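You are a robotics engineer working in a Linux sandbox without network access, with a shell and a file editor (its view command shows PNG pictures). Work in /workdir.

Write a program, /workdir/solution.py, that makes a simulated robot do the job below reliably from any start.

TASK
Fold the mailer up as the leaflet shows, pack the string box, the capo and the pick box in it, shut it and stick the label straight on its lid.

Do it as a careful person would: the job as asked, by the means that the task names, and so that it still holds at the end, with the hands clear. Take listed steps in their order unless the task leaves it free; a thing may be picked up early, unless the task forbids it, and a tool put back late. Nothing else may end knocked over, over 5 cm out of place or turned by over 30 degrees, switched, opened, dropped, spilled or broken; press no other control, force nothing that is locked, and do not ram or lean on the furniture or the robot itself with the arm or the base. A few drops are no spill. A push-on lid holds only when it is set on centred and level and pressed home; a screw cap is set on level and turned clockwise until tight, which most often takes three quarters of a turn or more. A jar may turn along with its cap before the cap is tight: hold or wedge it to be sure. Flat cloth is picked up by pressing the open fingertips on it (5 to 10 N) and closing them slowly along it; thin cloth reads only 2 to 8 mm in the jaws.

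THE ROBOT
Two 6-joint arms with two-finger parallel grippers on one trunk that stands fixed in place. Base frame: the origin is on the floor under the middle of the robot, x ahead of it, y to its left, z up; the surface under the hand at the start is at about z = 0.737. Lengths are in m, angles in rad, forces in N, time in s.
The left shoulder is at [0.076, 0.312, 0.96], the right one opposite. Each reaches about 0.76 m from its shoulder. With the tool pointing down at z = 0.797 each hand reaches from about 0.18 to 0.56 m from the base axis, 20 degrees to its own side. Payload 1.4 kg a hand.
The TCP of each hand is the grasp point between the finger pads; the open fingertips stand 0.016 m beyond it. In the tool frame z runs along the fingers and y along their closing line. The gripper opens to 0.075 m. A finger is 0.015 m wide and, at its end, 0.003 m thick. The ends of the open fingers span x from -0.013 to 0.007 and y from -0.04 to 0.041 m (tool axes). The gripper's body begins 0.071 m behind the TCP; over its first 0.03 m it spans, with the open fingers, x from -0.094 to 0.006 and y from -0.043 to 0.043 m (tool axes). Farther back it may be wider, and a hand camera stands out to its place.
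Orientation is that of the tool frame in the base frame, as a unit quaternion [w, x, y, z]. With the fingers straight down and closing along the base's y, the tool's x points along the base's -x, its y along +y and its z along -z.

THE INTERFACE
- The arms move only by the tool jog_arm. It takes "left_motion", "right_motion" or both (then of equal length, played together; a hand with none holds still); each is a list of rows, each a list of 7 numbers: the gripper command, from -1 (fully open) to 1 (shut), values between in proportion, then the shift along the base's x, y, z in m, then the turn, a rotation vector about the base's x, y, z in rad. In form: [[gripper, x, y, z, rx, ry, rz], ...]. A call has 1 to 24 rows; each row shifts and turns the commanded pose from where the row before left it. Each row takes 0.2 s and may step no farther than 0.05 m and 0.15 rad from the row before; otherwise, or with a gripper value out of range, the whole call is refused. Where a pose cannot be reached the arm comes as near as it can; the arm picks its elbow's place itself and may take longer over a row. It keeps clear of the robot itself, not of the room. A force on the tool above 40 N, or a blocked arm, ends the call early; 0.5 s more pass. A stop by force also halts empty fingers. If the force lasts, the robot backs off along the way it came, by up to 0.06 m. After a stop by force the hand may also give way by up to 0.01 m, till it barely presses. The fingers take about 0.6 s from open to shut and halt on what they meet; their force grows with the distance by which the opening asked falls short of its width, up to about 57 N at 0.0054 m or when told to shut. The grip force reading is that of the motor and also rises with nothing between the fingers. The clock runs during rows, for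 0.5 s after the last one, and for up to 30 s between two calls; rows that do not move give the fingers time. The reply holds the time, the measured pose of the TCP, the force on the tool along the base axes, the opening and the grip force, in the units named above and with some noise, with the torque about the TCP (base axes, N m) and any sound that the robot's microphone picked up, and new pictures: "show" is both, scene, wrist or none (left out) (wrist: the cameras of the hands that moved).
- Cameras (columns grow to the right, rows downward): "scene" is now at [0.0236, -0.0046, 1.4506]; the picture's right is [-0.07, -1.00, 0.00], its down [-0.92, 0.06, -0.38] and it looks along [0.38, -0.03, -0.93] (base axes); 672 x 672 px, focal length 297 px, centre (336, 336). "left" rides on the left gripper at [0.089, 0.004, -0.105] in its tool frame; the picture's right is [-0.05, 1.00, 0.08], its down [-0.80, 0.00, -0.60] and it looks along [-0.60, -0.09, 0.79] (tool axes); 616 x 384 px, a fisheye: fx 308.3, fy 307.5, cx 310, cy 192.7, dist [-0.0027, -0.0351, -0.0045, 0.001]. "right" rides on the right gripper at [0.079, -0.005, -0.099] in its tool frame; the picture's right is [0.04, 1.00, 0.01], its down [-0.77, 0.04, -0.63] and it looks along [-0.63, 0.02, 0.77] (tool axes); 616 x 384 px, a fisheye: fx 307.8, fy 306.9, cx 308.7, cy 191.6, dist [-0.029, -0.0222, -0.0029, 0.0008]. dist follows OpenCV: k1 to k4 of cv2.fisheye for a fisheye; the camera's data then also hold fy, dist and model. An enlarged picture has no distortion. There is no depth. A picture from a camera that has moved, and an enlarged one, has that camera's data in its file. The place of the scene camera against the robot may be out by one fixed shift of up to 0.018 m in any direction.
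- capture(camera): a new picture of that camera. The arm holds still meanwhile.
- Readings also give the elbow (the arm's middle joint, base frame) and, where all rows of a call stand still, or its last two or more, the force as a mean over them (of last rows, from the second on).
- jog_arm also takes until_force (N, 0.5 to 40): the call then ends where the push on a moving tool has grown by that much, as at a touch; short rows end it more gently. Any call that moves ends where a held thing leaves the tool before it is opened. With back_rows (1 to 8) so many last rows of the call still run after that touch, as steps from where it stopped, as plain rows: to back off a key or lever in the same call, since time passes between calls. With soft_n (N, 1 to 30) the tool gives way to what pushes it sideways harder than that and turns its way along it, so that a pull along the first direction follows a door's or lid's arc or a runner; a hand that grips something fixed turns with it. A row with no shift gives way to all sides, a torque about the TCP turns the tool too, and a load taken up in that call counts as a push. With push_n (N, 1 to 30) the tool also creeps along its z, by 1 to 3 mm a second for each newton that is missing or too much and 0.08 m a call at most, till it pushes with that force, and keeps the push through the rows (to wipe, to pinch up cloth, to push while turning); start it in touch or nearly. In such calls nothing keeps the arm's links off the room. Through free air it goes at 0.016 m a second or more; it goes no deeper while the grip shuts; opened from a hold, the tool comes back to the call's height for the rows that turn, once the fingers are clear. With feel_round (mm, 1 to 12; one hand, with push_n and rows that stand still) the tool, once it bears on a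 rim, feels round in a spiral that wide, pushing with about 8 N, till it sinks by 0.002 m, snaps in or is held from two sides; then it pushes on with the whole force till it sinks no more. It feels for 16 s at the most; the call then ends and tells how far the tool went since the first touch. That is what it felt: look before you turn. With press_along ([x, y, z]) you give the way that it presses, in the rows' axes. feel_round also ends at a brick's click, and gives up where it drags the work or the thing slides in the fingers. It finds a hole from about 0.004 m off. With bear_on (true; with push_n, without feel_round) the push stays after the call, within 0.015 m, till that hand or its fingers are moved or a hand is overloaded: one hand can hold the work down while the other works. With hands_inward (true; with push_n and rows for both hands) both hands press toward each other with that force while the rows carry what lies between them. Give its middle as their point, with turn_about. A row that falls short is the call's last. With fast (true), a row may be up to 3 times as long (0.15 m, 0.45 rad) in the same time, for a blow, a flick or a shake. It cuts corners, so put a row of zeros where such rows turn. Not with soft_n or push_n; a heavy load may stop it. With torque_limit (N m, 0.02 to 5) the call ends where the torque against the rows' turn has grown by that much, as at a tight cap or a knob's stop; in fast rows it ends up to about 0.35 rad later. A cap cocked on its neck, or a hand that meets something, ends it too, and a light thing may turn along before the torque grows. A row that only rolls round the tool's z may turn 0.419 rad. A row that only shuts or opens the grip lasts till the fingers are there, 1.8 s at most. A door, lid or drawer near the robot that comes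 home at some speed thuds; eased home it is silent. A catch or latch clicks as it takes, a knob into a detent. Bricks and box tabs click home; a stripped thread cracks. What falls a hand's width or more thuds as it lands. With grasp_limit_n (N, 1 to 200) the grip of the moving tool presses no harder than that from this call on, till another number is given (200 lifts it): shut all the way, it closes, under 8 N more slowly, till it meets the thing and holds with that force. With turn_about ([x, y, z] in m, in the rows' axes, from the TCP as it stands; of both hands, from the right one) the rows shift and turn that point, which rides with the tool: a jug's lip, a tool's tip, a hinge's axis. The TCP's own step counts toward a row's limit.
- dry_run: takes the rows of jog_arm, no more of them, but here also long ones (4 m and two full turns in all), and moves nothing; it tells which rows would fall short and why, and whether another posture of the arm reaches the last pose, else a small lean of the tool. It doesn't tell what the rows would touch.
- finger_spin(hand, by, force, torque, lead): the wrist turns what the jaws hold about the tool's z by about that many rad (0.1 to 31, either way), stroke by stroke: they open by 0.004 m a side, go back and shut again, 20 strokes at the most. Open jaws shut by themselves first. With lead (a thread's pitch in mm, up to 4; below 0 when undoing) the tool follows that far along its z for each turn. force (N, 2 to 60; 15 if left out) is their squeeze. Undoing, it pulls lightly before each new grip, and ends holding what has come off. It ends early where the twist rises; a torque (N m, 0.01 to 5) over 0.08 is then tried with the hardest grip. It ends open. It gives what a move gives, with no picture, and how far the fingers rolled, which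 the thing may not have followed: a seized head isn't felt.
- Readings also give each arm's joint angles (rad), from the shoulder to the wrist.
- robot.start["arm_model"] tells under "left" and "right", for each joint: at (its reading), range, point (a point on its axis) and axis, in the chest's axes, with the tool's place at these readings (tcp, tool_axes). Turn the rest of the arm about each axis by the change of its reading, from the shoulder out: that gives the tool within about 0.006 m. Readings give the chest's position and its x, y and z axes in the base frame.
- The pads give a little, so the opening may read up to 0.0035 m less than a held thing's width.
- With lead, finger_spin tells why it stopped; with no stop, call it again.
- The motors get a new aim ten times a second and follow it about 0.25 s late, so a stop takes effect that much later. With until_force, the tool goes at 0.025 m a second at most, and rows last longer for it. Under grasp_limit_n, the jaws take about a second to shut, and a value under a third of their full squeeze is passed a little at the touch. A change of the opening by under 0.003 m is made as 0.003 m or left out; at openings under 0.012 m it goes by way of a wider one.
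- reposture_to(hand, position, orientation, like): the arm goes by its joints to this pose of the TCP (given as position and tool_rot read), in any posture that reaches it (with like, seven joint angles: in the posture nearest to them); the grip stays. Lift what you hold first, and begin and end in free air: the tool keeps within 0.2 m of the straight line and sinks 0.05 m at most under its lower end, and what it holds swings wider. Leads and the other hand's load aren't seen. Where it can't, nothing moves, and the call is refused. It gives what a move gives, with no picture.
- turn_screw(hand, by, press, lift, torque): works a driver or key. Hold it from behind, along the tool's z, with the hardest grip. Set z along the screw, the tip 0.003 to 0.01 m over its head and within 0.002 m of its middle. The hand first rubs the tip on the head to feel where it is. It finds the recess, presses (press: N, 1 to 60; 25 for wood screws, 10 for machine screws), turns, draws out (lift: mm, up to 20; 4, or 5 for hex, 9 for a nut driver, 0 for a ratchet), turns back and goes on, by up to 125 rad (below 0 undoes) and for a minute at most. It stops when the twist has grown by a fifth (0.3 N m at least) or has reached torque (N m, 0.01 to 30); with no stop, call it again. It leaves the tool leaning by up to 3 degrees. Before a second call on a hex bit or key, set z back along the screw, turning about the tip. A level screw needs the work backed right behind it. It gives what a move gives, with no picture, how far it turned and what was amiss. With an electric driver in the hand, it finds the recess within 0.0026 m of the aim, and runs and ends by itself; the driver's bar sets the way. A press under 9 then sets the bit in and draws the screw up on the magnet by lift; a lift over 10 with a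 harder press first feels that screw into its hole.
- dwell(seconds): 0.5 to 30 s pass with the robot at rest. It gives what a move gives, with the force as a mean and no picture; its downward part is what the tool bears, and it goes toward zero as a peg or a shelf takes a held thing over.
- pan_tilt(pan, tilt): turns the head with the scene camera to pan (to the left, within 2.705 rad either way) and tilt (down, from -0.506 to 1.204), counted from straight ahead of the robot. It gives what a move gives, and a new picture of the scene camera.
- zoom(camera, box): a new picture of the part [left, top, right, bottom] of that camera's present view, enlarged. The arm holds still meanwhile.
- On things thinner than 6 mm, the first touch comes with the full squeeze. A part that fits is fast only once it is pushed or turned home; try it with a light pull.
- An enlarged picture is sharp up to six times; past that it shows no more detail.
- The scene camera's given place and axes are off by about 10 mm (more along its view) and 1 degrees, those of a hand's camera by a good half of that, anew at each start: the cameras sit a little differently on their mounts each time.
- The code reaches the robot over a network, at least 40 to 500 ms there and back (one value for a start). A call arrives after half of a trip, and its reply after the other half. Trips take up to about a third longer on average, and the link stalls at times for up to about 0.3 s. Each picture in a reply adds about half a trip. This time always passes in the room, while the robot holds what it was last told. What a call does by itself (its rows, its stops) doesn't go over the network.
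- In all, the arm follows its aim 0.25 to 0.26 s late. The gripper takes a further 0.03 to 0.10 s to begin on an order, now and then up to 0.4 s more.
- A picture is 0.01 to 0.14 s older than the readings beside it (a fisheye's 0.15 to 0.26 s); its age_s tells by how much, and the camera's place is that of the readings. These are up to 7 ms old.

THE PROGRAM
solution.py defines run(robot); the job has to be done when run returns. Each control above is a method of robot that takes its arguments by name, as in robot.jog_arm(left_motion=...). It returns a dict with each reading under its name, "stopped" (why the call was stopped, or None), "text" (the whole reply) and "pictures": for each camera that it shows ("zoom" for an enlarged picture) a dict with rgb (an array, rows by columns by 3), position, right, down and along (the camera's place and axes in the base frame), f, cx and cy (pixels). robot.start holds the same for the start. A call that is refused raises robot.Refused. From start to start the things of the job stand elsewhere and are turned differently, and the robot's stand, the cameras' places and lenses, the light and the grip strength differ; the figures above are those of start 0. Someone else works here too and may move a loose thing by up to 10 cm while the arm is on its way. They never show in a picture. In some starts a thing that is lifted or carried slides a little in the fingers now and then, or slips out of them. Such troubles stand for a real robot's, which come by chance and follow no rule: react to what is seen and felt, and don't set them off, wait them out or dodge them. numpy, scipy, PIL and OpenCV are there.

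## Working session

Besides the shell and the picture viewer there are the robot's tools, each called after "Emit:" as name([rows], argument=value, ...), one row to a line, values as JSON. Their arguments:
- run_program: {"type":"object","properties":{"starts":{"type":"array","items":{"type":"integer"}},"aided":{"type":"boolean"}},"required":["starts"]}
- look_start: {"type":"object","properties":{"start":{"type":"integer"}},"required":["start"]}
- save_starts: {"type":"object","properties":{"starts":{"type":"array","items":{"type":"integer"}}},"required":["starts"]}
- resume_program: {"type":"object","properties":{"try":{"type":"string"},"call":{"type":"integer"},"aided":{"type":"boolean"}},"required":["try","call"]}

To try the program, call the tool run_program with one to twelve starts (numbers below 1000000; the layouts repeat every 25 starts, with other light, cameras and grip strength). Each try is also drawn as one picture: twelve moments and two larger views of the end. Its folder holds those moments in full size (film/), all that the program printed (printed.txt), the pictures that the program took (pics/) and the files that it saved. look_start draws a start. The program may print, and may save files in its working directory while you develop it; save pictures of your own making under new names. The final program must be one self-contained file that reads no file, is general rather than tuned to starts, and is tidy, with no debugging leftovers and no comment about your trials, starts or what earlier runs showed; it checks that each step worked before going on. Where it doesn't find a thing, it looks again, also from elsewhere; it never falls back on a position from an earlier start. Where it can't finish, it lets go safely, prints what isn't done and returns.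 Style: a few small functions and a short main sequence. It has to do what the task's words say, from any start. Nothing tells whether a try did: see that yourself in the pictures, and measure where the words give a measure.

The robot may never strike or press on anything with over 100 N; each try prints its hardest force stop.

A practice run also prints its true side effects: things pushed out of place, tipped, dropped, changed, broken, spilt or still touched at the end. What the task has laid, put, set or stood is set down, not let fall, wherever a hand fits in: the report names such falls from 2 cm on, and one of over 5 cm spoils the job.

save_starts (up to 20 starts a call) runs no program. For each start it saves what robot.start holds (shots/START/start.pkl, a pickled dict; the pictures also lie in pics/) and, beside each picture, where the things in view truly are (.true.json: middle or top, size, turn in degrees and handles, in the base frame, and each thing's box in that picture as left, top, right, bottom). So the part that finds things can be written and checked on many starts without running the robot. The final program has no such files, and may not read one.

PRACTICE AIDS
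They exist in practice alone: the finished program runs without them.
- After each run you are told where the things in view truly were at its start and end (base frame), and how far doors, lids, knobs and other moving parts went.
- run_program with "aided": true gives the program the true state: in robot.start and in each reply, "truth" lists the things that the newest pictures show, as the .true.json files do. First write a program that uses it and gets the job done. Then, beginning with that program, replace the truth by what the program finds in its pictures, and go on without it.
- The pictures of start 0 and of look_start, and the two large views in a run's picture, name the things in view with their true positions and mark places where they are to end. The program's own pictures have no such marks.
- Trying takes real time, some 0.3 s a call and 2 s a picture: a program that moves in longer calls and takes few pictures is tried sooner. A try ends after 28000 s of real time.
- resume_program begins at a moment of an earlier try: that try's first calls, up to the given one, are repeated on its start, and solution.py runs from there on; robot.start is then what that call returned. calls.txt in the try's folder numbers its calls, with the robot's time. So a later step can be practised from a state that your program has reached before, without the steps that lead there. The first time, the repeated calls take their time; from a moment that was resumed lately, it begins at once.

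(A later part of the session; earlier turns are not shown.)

```bash
cd /workdir && cat src/a_geo.py src/b_model.py src/c_arm.py
```

```text
import re
from itertools import product
from typing import NamedTuple

import cv2
import numpy as np
from scipy.ndimage import map_coordinates
from scipy.spatial import cKDTree
from scipy.spatial.transform import Rotation

A = np.array
rad = np.radians
HANDS = ("left", "right")
UP, LEVEL = A([0.0, 0.0, 1.0]), A([1.0, 1.0, 0.0])


class Trouble(Exception):
    """A step cannot be done or did not work."""


# ---------------------------------------------------------------- geometry

def unit(v):
    v = A(v, float)
    return v / np.linalg.norm(v, axis=-1, keepdims=True)


def short(value, wanted, scale):
    """A cost for falling short of what is wanted."""
    return (np.maximum(wanted - value, 0) / scale) ** 2


def rot(v):
    """Matrix of a rotation vector, or matrices of many."""
    v = A(v, float)
    return cv2.Rodrigues(v)[0] if v.ndim == 1 else Rotation.from_rotvec(v.reshape(-1, 3)).as_matrix().reshape(*v.shape, 3)


def rotvec(R):
    return cv2.Rodrigues(R)[0].ravel()


def frame(z, x=None, y=None):
    """Tool axes with the fingers along z and x (or else y) as near as may be to the way given."""
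    z = unit(z)
    x = np.cross(y, z) if x is None else A(x, float)
    x = unit(x - z * (x @ z))
    return np.stack([x, np.cross(z, x), z], 1)


DOWN = frame([0, 0, -1], x=[-1, 0, 0])


def leaning(toward, tilt, roll):
    """Tool axes for a hand whose body leans by tilt toward a level direction, its camera rolled away from the robot."""
    return rot(np.cross(UP, unit(toward)) * rad(tilt)) @ rot(UP * rad(roll)) @ DOWN

# ---------------------------------------------------------------- the mailer's cut pattern
# Mailer frame: origin under the middle of its floor, u to the right, v toward the lid, in mm.

CARD = 2.8


def mirrored(half):
    return half + [(-u, v) for u, v in half[::-1]]


def cut_pattern():
    """For each panel: its parent, a point of the crease between them, the crease's axis, its outline."""
    panels = {
        "floor": (None, (0, 0), (1, 0), mirrored([(98.4, -61.4), (98.4, 61.4)])),
        "front": ("floor", (0, -61.4), (-1, 0),
                  mirrored([(0, -106.5), (7, -109.4), (10.5, -116.4), (95, -116.4), (95, -61.4)])),
        "back": ("floor", (0, 61.4), (1, 0), mirrored([(95, 61.4), (95, 116.5)])),
        "lid": ("back", (0, 116.5), (1, 0), mirrored([(87, 116.5), (87, 236)])),
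        "tuck": ("lid", (0, 236), (1, 0), mirrored([(82.4, 236), (82.4, 262), (80, 273), (72, 281.3), (61, 284)])),
    }
    ear = [(95, 64), (149.5, 64), (152.2, 67), (152.2, 98.5), (128, 111.7), (95, 114.4)]
    wing = [(87, 118), (99, 122.5), (111.5, 133.5), (123.5, 151), (132.8, 170), (132.8, 212.8), (87, 228.6)]
    inner = [(213, 20), (216.2, 22), (216.2, 42.5), (213, 44.5), (213, 55.6), (160, 58.5)]
    for k, s in (("R", 1), ("L", -1)):
        for name, parent, u0, outline in (
                ("fear", "front", 95, [(u, -v) for u, v in ear[::-1]]),
                ("bear", "back", 95, ear),
                ("outer", "floor", 98.4, [(98.4, -62), (153.4, -62), (153.4, 62), (98.4, 62)]),
                ("top", "outer" + k, 153.4, [(153.4, -58.7), (160, -58.5), (160, 58.5), (153.4, 58.7)]),
                ("inner", "top" + k, 160, [(u, -v) for u, v in inner[::-1]] + inner),
                ("wing", "lid", 87, wing)):
            panels[name + k] = (parent, (s * u0, 0), (0, -s), [(s * u, v) for u, v in outline][::s])
    return panels


PANELS = cut_pattern()
CREASES = list(PANELS)[1:]
SLOTS = [[(a * u, b * v) for u, v in ((89.6, 19), (89.6, 45), (94, 45), (94, 19))][::a * b]
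         for a in (1, -1) for b in (1, -1)]


def flat(points):
    """Points of the pattern as they lie in the unfolded card's middle plane (m)."""
    return np.c_[A(points, float), np.full(len(points), CARD / 2)] / 1000


def fold(angles, R0=np.eye(3), t0=np.zeros(3)):
    """The rigid motion (R, t) of every panel for these crease angles."""
    out = {"floor": (R0, t0)}
    for name, angle in zip(CREASES, angles):
        parent, (u, v), (a, b), _ = PANELS[name]
        R, t = out[parent]
        r, c = rot([a * angle, b * angle, 0]), A([u, v, CARD / 2]) / 1000
        out[name] = (R @ r, t + R @ (c - r @ c))
    return out


def edge_samples(step=4):
    """Points along the pattern's edges: panel number, place, direction, and whether it is a crease or a slit."""
    outlines = [A(p[3], np.float32) for p in PANELS.values()]
    rows = []
    for k, poly in enumerate(outlines + [A(s, np.float32) for s in SLOTS]):
        for a, b in zip(poly, np.roll(poly, -1, 0)):
            length = np.linalg.norm(b - a)
            if length < 7:
                continue
            d, n = (b - a) / length, max(1, int((length - 4) / step))
            for s in 2 + (length - 4) * (np.arange(n) + 0.5) / n:
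                p, slot = a + d * s, k >= len(outlines)
                near = [not slot and any(cv2.pointPolygonTest(o, (float(p[0] + d[1] * w), float(p[1] - d[0] * w)), False) >= 0
                                         for o in outlines) for w in (0.3, 4)]
                rows.append((0 if slot else k, *p, *d, near[0], near[1] and not near[0]))
    rows = A(rows)
    return rows[:, 0].astype(int), flat(rows[:, 1:3]), np.c_[rows[:, 3:5], 0 * rows[:, 0]], rows[:, 5] > 0, rows[:, 6] > 0


EDGE_PANEL, EDGE_POINT, EDGE_WAY, EDGE_CREASE, EDGE_SLIT = edge_samples()
PANEL_POINTS = {name: np.r_[EDGE_POINT[EDGE_PANEL == k][::2],
                            flat(panel[3] + [(u, v) for u in range(-210, 211, 10) for v in range(-110, 290, 10)
                                             if cv2.pointPolygonTest(A(panel[3], np.float32), (u, v), False) > 0])]
                for k, (name, panel) in enumerate(PANELS.items())}
# ---------------------------------------------------------------- arms and cameras

JOINTS = [0, 1, 3, 4, 5, 6]
TIP = A([-0.002, 0.0, 0.016])          # between the fingertips, from the TCP in tool axes
STIFFNESS = A([70, 70, 70, 11, 11, 11])    # of the joints, N m per rad
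SAG = rad([0, 0.05, 0.08, 0.55, 0.5, 0])   # how far the joints give, per N m
# Balls that cover a hand: x, y, z from the fingertips and radius (mm). The first two are the fingertips.
FINGER_BALLS = [(x, s * y, z, r) for x, y, z, r in (
    (0, 1, -4, 4), (1, 3, -17, 5), (-13, 3, -18, 5), (-1, 6, -34, 8), (-17, 6, -34, 7), (-31, 6, -36, 7),
    (-5, 10, -57, 12), (-28, 10, -57, 12), (-51, 10, -59, 12)) for s in (1, -1)]
HAND_BALLS = A(FINGER_BALLS + [(x, y, -94, 22) for x in (-11, -42, -73) for y in (-27, 27)] + [
    (-42, 0, -135, 34), (-42, 0, -180, 34), (91, 0, -130, 26), (40, 0, -138, 10)]) / 1000
BALL_SPREAD = np.sign(HAND_BALLS[:, 1]) * np.r_[np.full(len(FINGER_BALLS), 0.5), np.full(10, 0.22)]
RADII = np.r_[HAND_BALLS[:, 3], np.full(11, 0.038), 0.045, 0.045]


class Arm:
    """Kinematics of one arm, for one pose or many. Its poses are those of the point between the fingertips."""

    UPRIGHT = A([0, 0, 0, 0, np.pi / 2, 0])

    def __init__(self, start, hand):
        m, chest = start["arm_model"][hand], A(start["chest position"])
        self.at, self.range = A(m["at"])[JOINTS], A(m["range"])[JOINTS]
        self.points, self.axes = A(m["point"])[JOINTS] + chest, unit(A(m["axis"])[JOINTS])
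        self.R = Rotation.from_matrix(A(m["tool_axes"]).T).as_matrix()
        self.p = A(m["tcp"]) + chest + self.R @ TIP
        self.p, self.R, self.points, self.axes = self.forward(self.UPRIGHT)
        self.at = self.UPRIGHT

    def forward(self, q):
        """Tip, tool axes, and a point and the axis of every joint."""
        turns = rot(self.axes * (q - self.at)[..., None])
        R, t, points, axes = np.eye(3) + 0 * turns[..., 0, :, :], np.zeros(3), [], []
        for j, (c, a) in enumerate(zip(self.points, self.axes)):
            points.append(R @ c + t)
            axes.append(R @ a)
            R = R @ turns[..., j, :, :]
            t = points[-1] - R @ c
        return R @ self.p + t, R @ self.R, np.stack(points, -2), np.stack(axes, -2)

    def inverse(self, p, R):
        """Joint angles for a pose, whether or not the joints can turn that far."""
        base, shoulder, elbow, pitch = self.points[:4]
        centre = A([*self.points[5, :2], self.points[4, 2]])
        x, y, z = np.moveaxis(p - R @ (self.p - centre) - base, -1, 0)
        swing = np.arctan2(y, x)
        M = rot(-swing[..., None] * UP) @ R
        dip = np.arctan2(M[..., 0, 2], M[..., 2, 2]) % (2 * np.pi)
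        upper, fore, wrist, foot = (complex(d[2], d[0]) for d in (elbow - shoulder, pitch - elbow, centre - pitch, shoulder - base))
        span = z + 1j * np.hypot(x, y) - foot - wrist * np.exp(1j * dip)
        bend = np.arccos(np.clip((np.abs(span) ** 2 - abs(upper) ** 2 - abs(fore) ** 2) / (2 * abs(upper * fore)), -1, 1))
        bend = np.where(bend > 0.15, bend - np.angle(fore / upper), 0)
        lift = np.angle(span / (upper + fore * np.exp(1j * bend)))
        turns = [swing, lift, bend, dip - lift - bend, -np.arcsin(np.clip(M[..., 1, 2], -1, 1)), np.arctan2(M[..., 1, 0], M[..., 1, 1])]
        return self.UPRIGHT + np.stack(turns, -1) * np.sign(self.axes.sum(1))

    def slack(self, q):
        """How far the joints are from the ends of their ranges."""
        return np.minimum(q - self.range[:, 0], self.range[:, 1] - q).min(-1)

    def balls(self, q, gap):
        """Centres of the balls that cover the hand and the arm."""
        p, R, points, _ = self.forward(q)
        hand = HAND_BALLS[:, :3] + np.multiply.outer(gap, BALL_SPREAD)[..., None] * [0, 1, 0]
        links = [np.linspace(points[..., j, :], points[..., j + 1, :], n, axis=-2) for j, n in ((1, 5), (2, 7))]
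        return np.concatenate([p[..., None, :] + hand @ np.swapaxes(R, -1, -2), *links, points[..., 4:5, :]], -2)

    def give(self, q, force):
        """How much farther the joints must be sent for the fingertips to press with this force."""
        p, _, points, axes = self.forward(q)
        return (np.cross(axes, p[..., None, :] - points) * force[..., None, :]).sum(-1) / STIFFNESS

    def sag(self, q):
        """How far the arm's own weight bends each joint."""
        p, R, points, axes = self.forward(q)
        centres = np.r_[(points[1:5] + points[2:6]) / 2, [p + R @ [-0.04, 0, -0.115]]]
        weights = np.outer([1.47, 0.98, 0.46, 0.4, 0.75], -9.81 * UP)
        return SAG * [axes[j] @ np.cross(centres - points[j], weights)[max(j - 1, 0):].sum(0) for j in range(6)]


def distance_apart(way, others):
    """The least distance between one arm's balls along a way and the other arm's along each of several ways."""
    use = np.r_[0, 1, 12, 13, 16:len(RADII)]
    steps = np.arange(max(len(way), others.shape[1]))
    a = way[..., use, :].astype(np.float32)[np.minimum(steps, len(way) - 1)]
    b = others[..., use, :].astype(np.float32)[:, np.minimum(steps, others.shape[1] - 1)]
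    square = (b ** 2).sum(-1)[..., None] + (a ** 2).sum(-1)[..., None, :] - b @ (2 * a.swapaxes(-1, -2))
    return (np.sqrt(np.abs(square)) - np.add.outer(RADII[use], RADII[use]).astype(np.float32)).min((1, 2, 3, 4))


class Camera:
    """A picture with its lens and its place."""

    def __init__(self, picture):
        self.rgb = picture["rgb"]
        self.p = A(picture["position"], float)
        self.R = Rotation.from_matrix(A([picture[k] for k in ("right", "down", "along")]).T).as_matrix()
        self.f = A([picture["f"], picture.get("fy", picture["f"])])
        self.centre = A([picture["cx"], picture["cy"]]) - 0.5
        self.lens = [*picture["dist"][::-1], 1] if picture.get("dist") is not None else None

    def project(self, X):
        d = (X - self.p) @ self.R
        if self.lens is None:
            return self.centre + self.f * d[..., :2] / np.maximum(d[..., 2:], 1e-3)
        r = np.linalg.norm(d[..., :2], axis=-1, keepdims=True) + 1e-12
        angle = np.minimum(np.arctan2(r, d[..., 2:]), 1.4)
        return self.centre + self.f * d[..., :2] / r * angle * np.polyval(self.lens, angle ** 2)

    def ray(self, uv):
        xy = (A(uv, float) - self.centre) / self.f
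        if self.lens is None:
            return unit(np.concatenate([xy, np.ones_like(xy[..., :1])], -1)) @ self.R.T
        angle = r = np.linalg.norm(xy, axis=-1, keepdims=True) + 1e-12
        for _ in range(8):
            angle = r / np.polyval(self.lens, angle ** 2)
        return np.concatenate([xy / r * np.sin(angle), np.cos(angle)], -1) @ self.R.T

    def on_level(self, uv, z):
        """Where the rays of these pixels meet the height z."""
        d = self.ray(uv)
        return self.p + d * (z - self.p[2]) / d[..., 2:]

    def sees(self, uv, border=4):
        inside = ((uv > border) & (uv < A(self.rgb.shape[1::-1]) - 1 - border)).all(-1)
        return inside if self.lens is None else inside & (np.linalg.norm((uv - self.centre) / self.f, axis=-1) < 0.93)


def sample(image, uv):
    return map_coordinates(image, [uv[..., 1], uv[..., 0]], order=1, mode="nearest")


def brownness(rgb):
    smooth = cv2.GaussianBlur(rgb.astype(np.float32), (0, 0), 0.7) + 8
    return np.log(smooth[..., 0] / smooth[..., 2])


def lightness(rgb):
    return np.log(cv2.GaussianBlur(rgb.astype(np.float32).mean(2), (0, 0), 0.7) + 8)
```

```bash
cd /workdir && cat src/d_world.py
```

```text
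# ---------------------------------------------------------------- what the pictures tell

def hand_blocks(gap):
    """Corners of the convex blocks that make up a hand, from the point between the fingertips (m)."""
    def block(*slices):
        return A([(x, y, z) for z, xs, ys in slices for x in xs for y in ys]) / 1000
    g = gap * 500
    return [block((0, (-6, 7), (s * g, s * (g + 2.5))), (-20, (-21, 7), (s * g, s * (g + 6))),
                  (-72, (-80, 7), (s * g, s * (g + 26))), (-87, (-90, 7), (s * g, s * (g + 26)))) for s in (1, -1)] + [
        block((-85, (-93, 9), (-max(45, g + 28), max(45, g + 28))), (-112, (-93, 9), (-45, 45))),
        block((-112, (-75, -9), (-33, 33)), (-215, (-75, -9), (-33, 33))),
        block((-140, (-12, -10), (-7, 7)), (-152, (-12, -10), (-7, 7)), (-120, (85, 87), (-7, 7)), (-135, (95, 97), (-7, 7))),
        block((-108, (70, 112), (-22, 22)), (-152, (70, 112), (-22, 22)))]


HAND_CORNERS, CORNER_SPREAD = (np.concatenate(hand_blocks(gap))[np.r_[8:16, 24:64]] for gap in (0, 0.075))
CORNER_SPREAD = (CORNER_SPREAD - HAND_CORNERS) / 0.075


class World:
    """A running estimate, with its covariance, of the arms' and cameras' errors and of the mailer's state."""

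    OFFSET = {"left": slice(0, 6), "right": slice(6, 12)}           # joint offsets
    PLAY = {"left": slice(12, 18), "right": slice(18, 24)}          # the joints' play in the newest picture
    MOUNT = {"left": slice(24, 30), "right": slice(30, 36), "scene": slice(36, 42)}
    BOX = slice(42, 48)                                             # x, y, z, two tilts, yaw
    FOLDS = slice(48, 48 + len(CREASES))

    def __init__(self, arms):
        self.arms = arms
        joints, mount = rad([1, 0.8, 0.8, 1.5, 1.5, 2.5]), [0.005] * 3 + [0.008] * 3
        spread = np.r_[joints, joints, np.zeros(12), mount, mount, [0.012] * 3, [0.015] * 3, np.zeros(6 + len(CREASES))]
        self.x, self.P = np.zeros(len(spread)), np.diag(spread ** 2 + 1e-12)

    def reset(self, index, value, spread):
        self.x[index] = value
        self.P[index, :] = self.P[:, index] = 0
        k = np.arange(len(self.x))[index]
        self.P[k, k] = np.square(spread) + 1e-12

    def loosen(self, shift=0.004, turn=2.0):
        """Allow for the mailer having slid on the table."""
        k = self.BOX.start + A([0, 1, 5])
        self.P[k, k] += A([shift, shift, rad(turn)]) ** 2

    def expect(self, spread, **degrees):
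        for name, angle in degrees.items():
            self.reset(self.FOLDS.start + CREASES.index(name), rad(angle), rad(spread))

    def angle(self, name):
        return np.degrees(self.x[self.FOLDS][CREASES.index(name)])

    def box(self, x=None):
        b = (self.x if x is None else x)[self.BOX]
        return rot([0, 0, b[5]]) @ rot([b[3], b[4], 0]), b[:3].copy()

    def panels(self, x=None):
        return fold((self.x if x is None else x)[self.FOLDS], *self.box(x))

    def card(self, without=(), **degrees):
        """Points all over the mailer, as it is and on the way to these crease angles."""
        now = self.x[self.FOLDS]
        later = [rad(degrees[name]) if name in degrees else angle for name, angle in zip(CREASES, now)]
        return np.concatenate([PANEL_POINTS[name] @ R.T + t for angles in np.linspace(now, later, 6 if degrees else 1)
                               for name, (R, t) in fold(angles, *self.box()).items() if name not in without])

    def true_pose(self, hand, q, p, R, x=None, bend=None):
        """Where something that rides on a hand truly is, given where the readings put it."""
        x = self.x if x is None else x
        arm = self.arms[hand]
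        p0, R0 = arm.forward(q)[:2]
        p1, R1 = arm.forward(q + x[self.OFFSET[hand]] + x[self.PLAY[hand]] + (arm.sag(q) if bend is None else bend))[:2]
        return p1 + R1 @ R0.T @ (p - p0), R1 @ R0.T @ R

    def aim(self, view, x=None):
        """Put a picture's camera where it truly was."""
        x = self.x if x is None else x
        p, R = view.told
        if view.name in HANDS:
            p, R = self.true_pose(view.name, view.q[view.name], p, R, x, view.bend)
        mount = x[self.MOUNT[view.name]]
        view.p, view.R = p + R @ mount[:3], R @ rot(mount[3:])
        return view

    def update(self, measure, active, weigh):
        """One step of an iterated Kalman filter; self.prior holds the belief before the measurement."""
        x0, P0 = self.prior
        miss = measure(self.x)
        J = np.zeros((len(miss), len(x0)))
        for k in active:
            J[:, k] = (measure(self.x + 1e-5 * (np.arange(len(x0)) == k)) - miss) / 1e-5
        step = np.zeros(len(x0))
        for _ in range(5):
            Jw = J.T * weigh(miss + J @ step)
            P = np.linalg.solve(np.eye(len(x0)) + P0 @ Jw @ J, P0)
            step = x0 - self.x - P @ Jw @ (miss + J @ (x0 - self.x))
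        self.x, self.P = self.x + step, (P + P.T) / 2
        return miss + J @ step

    def free(self, *slices):
        """The numbers in these parts of the state that are not known exactly."""
        k = np.concatenate([np.arange(len(self.x))[s] for s in slices])
        return k[np.diag(self.prior[1])[k] > 1e-10]

    def edges(self, x=None):
        """Points, directions and outward normals of the edge samples, and their panels' normals."""
        moves = list(self.panels(x).values())
        R, t = A([m[0] for m in moves])[EDGE_PANEL], A([m[1] for m in moves])[EDGE_PANEL]
        way = np.einsum("nij,nj->ni", R, EDGE_WAY)
        return np.einsum("nij,nj->ni", R, EDGE_POINT) + t, way, np.cross(way, R[:, :, 2]), R[:, :, 2]

    def card_along(self, origin, X):
        """For the rays from origin through X: how far along (X is at 1) they first meet a panel, and which."""
        best, which = np.full(len(X), np.inf), np.full(len(X), -1)
        for k, (name, (R, t)) in enumerate(self.panels().items()):
            o, d = (origin - t) @ R, (X - origin) @ R
            s = (CARD / 2000 - o[2]) / np.where(np.abs(d[:, 2]) < 1e-9, 1e-9, d[:, 2])
            hit, poly = (o[:2] + s[:, None] * d[:, :2]) * 1000, A(PANELS[name][3], float)
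            a, b = poly[None], np.roll(poly, -1, 0)[None]
            u, v = hit[:, :1], hit[:, 1:]
            crossed = ((a[..., 1] > v) != (b[..., 1] > v)) & (
                u < a[..., 0] + (v - a[..., 1]) * (b[..., 0] - a[..., 0]) / (b[..., 1] - a[..., 1] + 1e-9))
            nearer = (crossed.sum(1) % 2 == 1) & (s > 0) & (s < best)
            best[nearer], which[nearer] = s[nearer], k
        return best, which

    def hand_mask(self, view):
        """The pixels of a picture that the hands and wrists may cover."""
        mask = np.zeros(view.rgb.shape[:2], np.uint8)
        for hand in HANDS:
            p, R, points, _ = self.arms[hand].forward(view.q[hand] + self.x[self.OFFSET[hand]])
            blocks = [p + b @ R.T for b in hand_blocks(view.gap[hand])[:3 if hand == view.name else None]]
            if hand != view.name:
                cube = A([(x, y, z) for x in (-1, 1) for y in (-1, 1) for z in (-1, 1)]) * 0.036
                blocks += [np.r_[points[j] + cube, points[j + 1] + cube] for j in (2, 3, 4)]
            for b in blocks:
                if (((b - view.p) @ view.R[:, 2]) > 0.005).all():
                    uv = np.clip(view.project(b), -5000, 5000)
                    cv2.fillConvexPoly(mask, cv2.convexHull(uv.astype(np.int32)), 1)
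        return cv2.dilate(mask, np.ones((7, 7), np.uint8))

    def outline_in(self, view):
        """The mailer's edges in a picture: pixel, outward normal, height on the cut face, visibility, backdrop."""
        X, way, out, normal = self.edges()
        uv = self.aim(view).project(X)
        along = unit(view.project(X + way * 1e-3) - uv + 1e-9)
        n = np.c_[along[:, 1], -along[:, 0]]
        n *= np.sign(((view.project(X + out * 1e-3) - uv) * n).sum(1) + 1e-9)[:, None]
        sight = unit(view.p - X)
        facing = (normal * sight).sum(1)
        lift = np.where((out * sight).sum(1) > 0, -1 * EDGE_CREASE, 1) * np.sign(facing) * CARD / 2000
        reach = np.linalg.norm(view.p - X, axis=1)
        hidden = (1 - self.card_along(view.p, X - out * 1e-3)[0]) * reach > 0.004
        behind = self.card_along(view.p, view.p + view.ray(uv + n * 0.003 * view.f[0] / reach[:, None]))[1]
        visible = view.sees(uv) & ~hidden & (np.abs(facing) > 0.12) & (sample(self.hand_mask(view), uv) == 0)
        return view.project(X + normal * lift[:, None]), n, lift, visible, behind

    def see(self, view, reaches=(10, 6, 4, 2.5, 2), least=0.55):
        """Fit the mailer's outline to a picture; gives the share of its visible edge that was found."""
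        own = [self.MOUNT[view.name]]
        if view.name in HANDS:
            self.reset(self.PLAY[view.name], 0, rad([0.15, 0.08, 0.08, 0.2, 0.15, 0.3]))
            own += [self.OFFSET[view.name], self.PLAY[view.name]]
        self.prior = self.x.copy(), self.P.copy()
        active, brown = self.free(*own, self.BOX, self.FOLDS), brownness(view.rgb)
        if view.shift is not None:
            self.x[own[0]][3:] += view.shift
        for reach in reaches:
            uv, n, lift, visible, behind = self.outline_in(view)
            visible &= behind < 0
            s = np.arange(-reach, reach + 0.1, 0.25)
            inner, outer = (sample(brown, uv[:, None] + n[:, None] * (s + side)[:, None]) for side in (-1, 1))
            best = (inner - outer).argmax(1)
            found = visible & ((inner - outer).max(1) > 0.1) & (best > 0) & (best < len(s) - 1)
            target = uv + n * (s[best] - 0.2)[:, None]

            def measure(x):
                X, _, _, normal = self.edges(x)
                return ((self.aim(view, x).project(X + normal * lift[:, None]) - target) * n).sum(1)[found]
            miss = self.update(measure, active, lambda r: 0.5 / (1 + (r / (reach / 3)) ** 2) ** 2)
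        found[found] = np.abs(miss) < 1.3
        view.marks = uv, visible, found
        share = found.sum() / max(visible.sum(), 40)
        if share < least:
            self.x, self.P = self.prior
        self.aim(view)
        return share

    def search_turn(self, view):
        """The turn of a camera that best lays the mailer's outline on the picture."""
        uv, n, _, visible, behind = self.outline_in(view)
        use = visible & (behind < 0)
        brown, d = cv2.GaussianBlur(brownness(view.rgb), (0, 0), 2), view.ray(uv[use])
        shifts = np.stack(np.meshgrid(*[np.arange(-42, 43, 3)] * 2), -1).reshape(-1, 1, 2)
        options = []
        for roll in rad(np.arange(-6, 7, 2)):
            at = view.project(view.p + d @ rot(view.R[:, 2] * roll)) + shifts
            score = np.clip(sample(brown, at - n[use] * 4) - sample(brown, at + n[use] * 4), -0.1, 0.35).mean(1)
            du, dv = shifts[score.argmax(), 0] / view.f
            options.append((score.max(), dv, -du, -roll))
        return A(max(options)[1:])

    def search_box(self, view, far, turn):
        """Move the mailer on the table to where its outline best fits a picture."""
        _, _, _, visible, behind = self.outline_in(view)
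        use = visible & (behind < 0)
        X, _, out, _ = (a[use] for a in self.edges())
        brown, middle = cv2.GaussianBlur(brownness(view.rgb), (0, 0), 2), self.box()[1]
        shifts = A([(x, y, 0) for x, y in product(np.arange(-far, far + 1e-6, 0.004), repeat=2)])
        options = []
        for yaw in rad(np.arange(-turn, turn + 1, 2)):
            inner, outer = (sample(brown, view.project((X + out * side - middle) @ rot(UP * yaw).T + middle + shifts[:, None]))
                            for side in (-0.005, 0.005))
            score = np.clip(inner - outer, -0.1, 0.35).sum(1)
            options.append((score.max(), *shifts[score.argmax()], 0, 0, yaw))
        self.x[self.BOX] += max(options)[1:]
        self.loosen(0.01, 3)

    def see_fingertips(self, views):
        """Tie a hand's camera to its open fingertips, from those pictures that show them against the card."""
        view = views[-1]
        p, R = view.tool
        tips = A([p + R @ [0.0065, s * (view.gap[view.name] / 2 + 0.002), 0] for s in (-1, 1)])

        def predict(x):
            mount = x[self.MOUNT[view.name]]
            view.p, view.R = view.told[0] + view.told[1] @ mount[:3], view.told[1] @ rot(mount[3:])
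            return view.project(tips)
        found = []
        for uv in predict(self.x):
            window = uv + A([(du, dv) for du in (-22, 0, 22) for dv in (-22, 0, 22)])
            clear = [v for v in views if (self.card_along(self.aim(v).p, v.p + v.ray(window))[1] >= 0).all()]
            found.append(np.median([find_fingertip(v.rgb, uv) for v in clear], axis=0) if clear else [np.nan] * 2)
        found = A(found)
        use = ~np.isnan(found)
        self.prior = self.x.copy(), self.P.copy()
        self.update(lambda x: (predict(x) - found)[use], self.free(self.MOUNT[view.name]), lambda r: 2 / (1 + (r / 8) ** 2))
        return use.all()


def find_fingertip(rgb, uv):
    """The top of the dark finger near uv, seen against card."""
    u, v = np.round(uv).astype(int) - 22
    crop = rgb[v:v + 52, u:u + 44].astype(np.float32)
    red = cv2.resize(cv2.GaussianBlur(crop[..., 0] * 1.5 - crop[..., 2], (0, 0), 0.6), None, fx=4, fy=4, interpolation=cv2.INTER_CUBIC)
    dark = red < (np.percentile(red[-40:], 10) + np.median(red[:40])) / 2
    _, labels, stats, _ = cv2.connectedComponentsWithStats(dark.astype(np.uint8))
    rows, cols = np.nonzero(labels == 1 + stats[1:, cv2.CC_STAT_AREA].argmax())
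    return A([u + (cols[rows < rows.min() + 5].mean() + 0.5) / 4 - 0.5, v + rows.min() / 4 - 0.5])


class View(Camera):
    """A picture together with the robot's readings at that moment."""

    def __init__(self, picture, name, readings, arms):
        super().__init__(picture)
        self.name, self.told, self.shift = name, (self.p, self.R), None
        self.q = {h: A(readings[h + "_joint angles"])[JOINTS] for h in HANDS}
        self.gap = {h: readings[h + "_finger_gap"] for h in HANDS}
        if name in HANDS:
            self.tool, self.bend = read_pose(readings, name), arms[name].sag(self.q[name])


def read_pose(readings, hand):
    R = Rotation.from_quat(np.roll(readings[hand + "_tool_rot"], -1)).as_matrix()
    return A(readings[hand + "_position"]) + R @ TIP, R
```

```bash
cd /workdir && cat src/e_rig.py
```

```text
# ---------------------------------------------------------------- moving

OPEN = 0.075


class Pose(NamedTuple):
    """A waypoint: the point between the fingertips, the tool's axes, the opening and the force to press with."""
    p: np.ndarray
    R: np.ndarray
    gap: float = 0.0
    force: np.ndarray = np.zeros(3)

    def toward(self, other, share):
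        return Pose(self.p + (other.p - self.p) * share, rot(rotvec(other.R @ self.R.T) * share) @ self.R,
                    other.gap, self.force + (other.force - self.force) * share)

    def moved(self, by=0.0, **changes):
        return self._replace(p=self.p + by, **changes)


class Rig:
    """The robot, moved by true fingertip poses."""

    sounds = ""

    def __init__(self, robot):
        self.robot, self.now = robot, dict(robot.start)
        self.arms = {h: Arm(self.now, h) for h in HANDS}
        self.world = World(self.arms)
        self.sent = {h: read_pose(self.now, h) for h in HANDS}      # the command, as the readings would give it
        self.goal = {h: Pose(*self.sent[h], OPEN) for h in HANDS}   # where the fingertips are meant to be
        self.obstacles = {"robot": (A([0, 0, 0.868]), np.eye(3), A([0.185, 0.5, 0.035]))}    # middle, axes, half size
        self.trim = {h: np.zeros(3) for h in HANDS}                 # what is added to make up for friction

    def call(self, control, **arguments):
        self.now.update(getattr(self.robot, control)(**arguments))
        self.sounds += "".join(re.findall(r"heard:.*", self.now["text"]))
        return self.now

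    def heard(self, sound):
        """How often this was heard since the last asking."""
        count, self.sounds = self.sounds.count(sound), ""
        return count

    def gap(self, hand):
        return self.now[hand + "_finger_gap"]

    def joints(self, hand):
        return A(self.now[hand + "_joint angles"])[JOINTS]

    def pose(self, hand):
        self.world.reset(self.world.PLAY[hand], 0, 0)
        return self.world.true_pose(hand, self.joints(hand), *read_pose(self.now, hand))

    def lag(self, hand):
        """How far the fingertips stay behind the command: what they press with."""
        return self.sent[hand][0] - read_pose(self.now, hand)[0]

    def command_for(self, hand, pose):
        """The command that brings the fingertips to a true pose and makes them press as wanted."""
        arm, offset = self.arms[hand], self.world.x[self.world.OFFSET[hand]]
        q = arm.inverse(pose.p, pose.R)
        q += arm.give(q, pose.force) - offset - arm.sag(q)
        if arm.slack(q) < -0.03:
            raise Trouble(f"the {hand} hand cannot reach {np.round(pose.p, 3).tolist()}")
        return arm.forward(np.clip(q, arm.range[:, 0] + 0.01, arm.range[:, 1] - 0.01))[:2]

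    def interpolate(self, ways, step, turn, last):
        """Cut the hands' ways into steps that they take together."""
        steps = {h: [] for h in ways}
        for k in range(max(map(len, ways.values()))):
            to = {h: way[min(k, len(way) - 1)] for h, way in ways.items()}
            n = max(max((np.linalg.norm(to[h].p - last[h].p) + 0.002 * np.linalg.norm(to[h].force - last[h].force)) / step,
                        np.linalg.norm(rotvec(to[h].R @ last[h].R.T)) / turn, k == 0 or to[h].gap != last[h].gap) for h in ways)
            for h in ways:
                steps[h] += [last[h].toward(to[h], s) for s in np.linspace(0, 1, int(np.ceil(n - 1e-3)) + 1)[1:]]
            last = to
        return steps

    def rows(self, hand, poses):
        """The rows that take a hand's command through these poses."""
        rows = []
        for pose, (p1, R1) in [(pose, self.command_for(hand, pose.moved(self.trim[hand]))) for pose in poses]:
            p0, R0 = self.sent[hand]
            shift, spin = p1 - R1 @ TIP - (p0 - R0 @ TIP), rotvec(R1 @ R0.T)
            shift, spin = shift / max(1, np.linalg.norm(shift) / 0.0499), spin / max(1, np.linalg.norm(spin) / 0.1499)
            self.sent[hand], self.goal[hand] = (p0 - R0 @ TIP + shift + rot(spin) @ R0 @ TIP, rot(spin) @ R0), pose
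            rows.append([float(n) for n in (1 - 2 * pose.gap / OPEN, *shift, *spin)])
        return rows

    def move(self, ways, step=0.035, turn=0.13, wait=0, **options):
        """Take the hands along their waypoints. A stop takes both hands' commands back to where they are."""
        steps = {h: way + way[-1:] * wait for h, way in self.interpolate(ways, step, turn, self.goal).items()}
        while any(steps.values()):
            self.call("jog_arm", **{h + "_motion": self.rows(h, way[:24]) for h, way in steps.items()}, **options)
            done, stopped = 24, self.now["stopped"]
            if stopped or "out of reach" in self.now["text"]:
                meant = dict(self.goal)
                for h in HANDS:
                    if stopped or h + " hand out of reach" in self.now["text"]:
                        self.sent[h], self.goal[h] = read_pose(self.now, h), Pose(*self.pose(h), meant[h].gap)
                        self.trim[h] = np.zeros(3)
                slip = re.search(r"row (\d+).*left the tool", stopped or "")
                if not slip:
                    raise Trouble("an arm was stopped on its way")
                done = int(slip[1])
                self.move({h: [steps[h][done - 1] if h in steps else meant[h]] for h in HANDS}, step=0.015)
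            steps = {h: way[done:] for h, way in steps.items()}

    def shift(self, hand, by, **options):
        self.move({hand: [self.goal[hand].moved(by, force=np.zeros(3))]}, **options)

    def push(self, hand, way, **options):
        """Move a hand that pushes the card, while the hand that holds the card down pushes back."""
        hold = self.goal[OTHER[hand]]
        self.move({hand: way, OTHER[hand]: [hold.moved(force=hold.force * UP - 0.8 * pose.force * LEVEL) for pose in way]}, **options)

    def settle(self, *hands, within=0.0008):
        """Make up for the joints' friction, in free air."""
        for _ in range(4):
            miss = {h: self.goal[h].p - self.pose(h)[0] for h in hands}
            miss = {h: m for h, m in miss.items() if np.linalg.norm(m) > within}
            if not miss:
                return
            for h in miss:
                self.trim[h] = np.clip(self.trim[h] + miss[h], -0.008, 0.008)
            self.move({h: [self.goal[h]] for h in miss})

    def track(self, hand, way, stride=0.014, most=0.03):
        """Push card along waypoints while the other hand holds against it. Gives what is left of the way."""
        other, path = OTHER[hand], self.interpolate({hand: way}, stride / 8, 0.035, self.goal)[hand]
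        places, (p0, R0) = A([pose.p for pose in path]), self.pose(other)
        reached, stalls, drift = 0, 0, np.zeros(3)
        while reached < len(path) - 2 and stalls < 4:
            aim = min(reached + 8, len(path) - 1)
            self.push(hand, [path[aim].moved(drift)], step=stride / 1.5)
            p1, R1 = self.pose(other)
            drift = (p1 - p0 + np.cross(rotvec(R1 @ R0.T) * UP, places[aim] - p0) * (self.gap(other) > 0.001)) * LEVEL
            trim = self.trim[hand] + 0.8 * (self.goal[hand].p - self.pose(hand)[0])
            self.trim[hand] = trim / max(1, np.linalg.norm(trim) / most)
            misses = np.linalg.norm(places[reached:aim + 1] + drift - self.pose(hand)[0], axis=1)
            gain = (misses - 1e-4 * np.arange(len(misses))).argmin()
            reached, stalls = reached + gain, 0 if gain else stalls + 1
            self.watch(hand, drift)
        self.world.x[self.world.BOX][:3] += (self.pose(other)[0] - p0) * LEVEL
        return np.linalg.norm(places[-1] + drift - self.pose(hand)[0])

    def watch(self, hand, drift):
        pass

    def rate(self, hand, options, card, tips):
        """Cost, least room and ball centres of a hand's options (dislike, waypoints), leaving the other arm out."""
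        arm, first = self.arms[hand], 0 if tips else 2
        p, R, gap, force = (A([[pose[k] for pose in way] for _, way in options]) for k in range(4))
        q = arm.inverse(p, R)
        sent = q + arm.give(q, force) - self.world.x[self.world.OFFSET[hand]]
        slack, centres = np.minimum(arm.slack(q), arm.slack(sent)).min(1), arm.balls(q, gap)
        c, r = centres[:, :, first:], RADII[first:]
        lowest = (R[:, :, 2] @ HAND_CORNERS.T + gap[..., None] * (R[:, :, 2] @ CORNER_SPREAD.T)).min(2) + p[..., 2]
        room = 2 * (lowest - self.at(0, 0, 4)[2])
        for middle, axes, half in self.obstacles.values():
            beyond = np.abs((centres - middle) @ axes) - half
            room = np.minimum(room, (np.linalg.norm(np.maximum(beyond, 0), axis=3) + np.minimum(beyond.max(3), 0) - RADII).min(2))
        near = (cKDTree(card).query(c, distance_upper_bound=0.06)[0] - r).min(2)
        cost = A([o[0] for o in options]) + short(room, 0.02, 0.006).max(1) + short(near, 0.008, 0.005).sum(1) + short(slack, 0.2, 0.07)
        return np.where(slack > 0.01, cost, np.inf), room.min(1), np.stack([centres, arm.balls(sent, gap)], 2)

    def best(self, options, cards=None, tips=False):
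        """Of each hand's options (dislike, waypoints) those that together are least disliked and least crowded."""
        one, two = sorted(HANDS, key=lambda h: len(options.get(h, ())))
        cards = {**dict.fromkeys(HANDS, self.world.card()), **(cards or {})}
        (cost1, room1, balls1), (cost2, room2, balls2) = (
            self.rate(h, options[h], cards[h], tips) if h in options else
            (np.zeros(1), np.ones(1), self.rate(h, [(0, [self.goal[h]])], cards[h], tips)[2]) for h in (one, two))
        least, room = np.inf, -1
        for i in np.argsort(cost1)[:30]:
            for rivals in np.array_split(np.argsort(cost2), 1 + len(cost2) // 100):
                rivals = rivals[cost1[i] + cost2[rivals] < least]
                if not len(rivals):
                    break
                apart = distance_apart(balls1[i], balls2[rivals])
                cost = cost1[i] + cost2[rivals] + short(apart, 0.04, 0.006)
                if cost.min() < least:
                    j = rivals[cost.argmin()]
                    least, choice, room = cost.min(), {one: i, two: j}, min(room1[i], room2[j], apart[cost.argmin()])
        if room < -0.003:
            raise Trouble("the arms have no room for this move")
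        self.verdict = least, room, choice
        return {h: options[h][choice[h]][1] for h in options}

    def travel(self, targets):
        """Take the hands to these poses through free air."""
        def ways(hand):
            arm, a, b = self.arms[hand], self.goal[hand], targets[hand]
            q0, q1 = arm.inverse(a.p, a.R), arm.inverse(b.p, b.R)
            for lift, aside, fold_in in product((0, 0.07, 0.15, 0.25, 0.4, 0.6), (0, 0.15, 0.35), (0, 0.5, 1)):
                detour = A([-aside, -lift * (1 + fold_in), lift * fold_in * 1.2, 0, 0, 0])
                q = q0 + np.outer([0, 0, 0.15, 0.3, 0.5, 0.7, 0.85, 1, 1], q1 - q0) + np.outer([0.5, *[1] * 7, 0.5], detour)
                q = np.clip(q, arm.range[:, 0] + 0.13, arm.range[:, 1] - 0.13)
                yield 4 * np.abs(detour).sum(), [Pose(p, R, b.gap) for p, R in zip(*arm.forward(q)[:2])] + [b]
        self.move(self.best({h: list(ways(h)) for h in targets}, tips=True), step=0.045, turn=0.145)

    def view(self, name):
        return View(self.call("capture", camera=name)["pictures"][name], name, self.now, self.arms)

    def close_view(self, centre, half):
        """An enlarged picture of the scene around a point."""
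        head = self.head
        head.p, head.R = head.told
        uv, size = head.project(centre), head.f[0] * half / ((centre - head.p) @ head.R[:, 2])
        corner = np.clip(uv - size, 0, A(head.rgb.shape[1::-1]) - 1 - 2 * size).astype(int)
        box = [int(n) for n in (*corner, *(corner + int(2 * size)))]
        return View(self.call("zoom", camera="scene", box=box)["pictures"]["zoom"], "scene", self.now, self.arms)

    def turn_head(self, pan, tilt):
        self.head = View(self.call("pan_tilt", pan=pan, tilt=tilt)["pictures"]["scene"], "scene", self.now, self.arms)
        return self.head

    # Places and ways in the mailer's frame (mm, degrees).

    def at(self, u, v, w=0):
        R, t = self.world.box()
        return t + R @ A([u, v, w]) / 1000

    def way(self, u, v, w=0):
        return self.world.box()[0] @ unit([u, v, w])

    def follow(self, way, box):
        """Waypoints that were laid out for the mailer's earlier place, taken along to where it is now."""
        R, t = self.world.box()
        turn = R @ box[0].T
        return [Pose(t + turn @ (pose.p - box[1]), turn @ pose.R, pose.gap, turn @ pose.force) for pose in way]

    def local(self, p):
        R, t = self.world.box()
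        return (p - t) @ R * 1000
```

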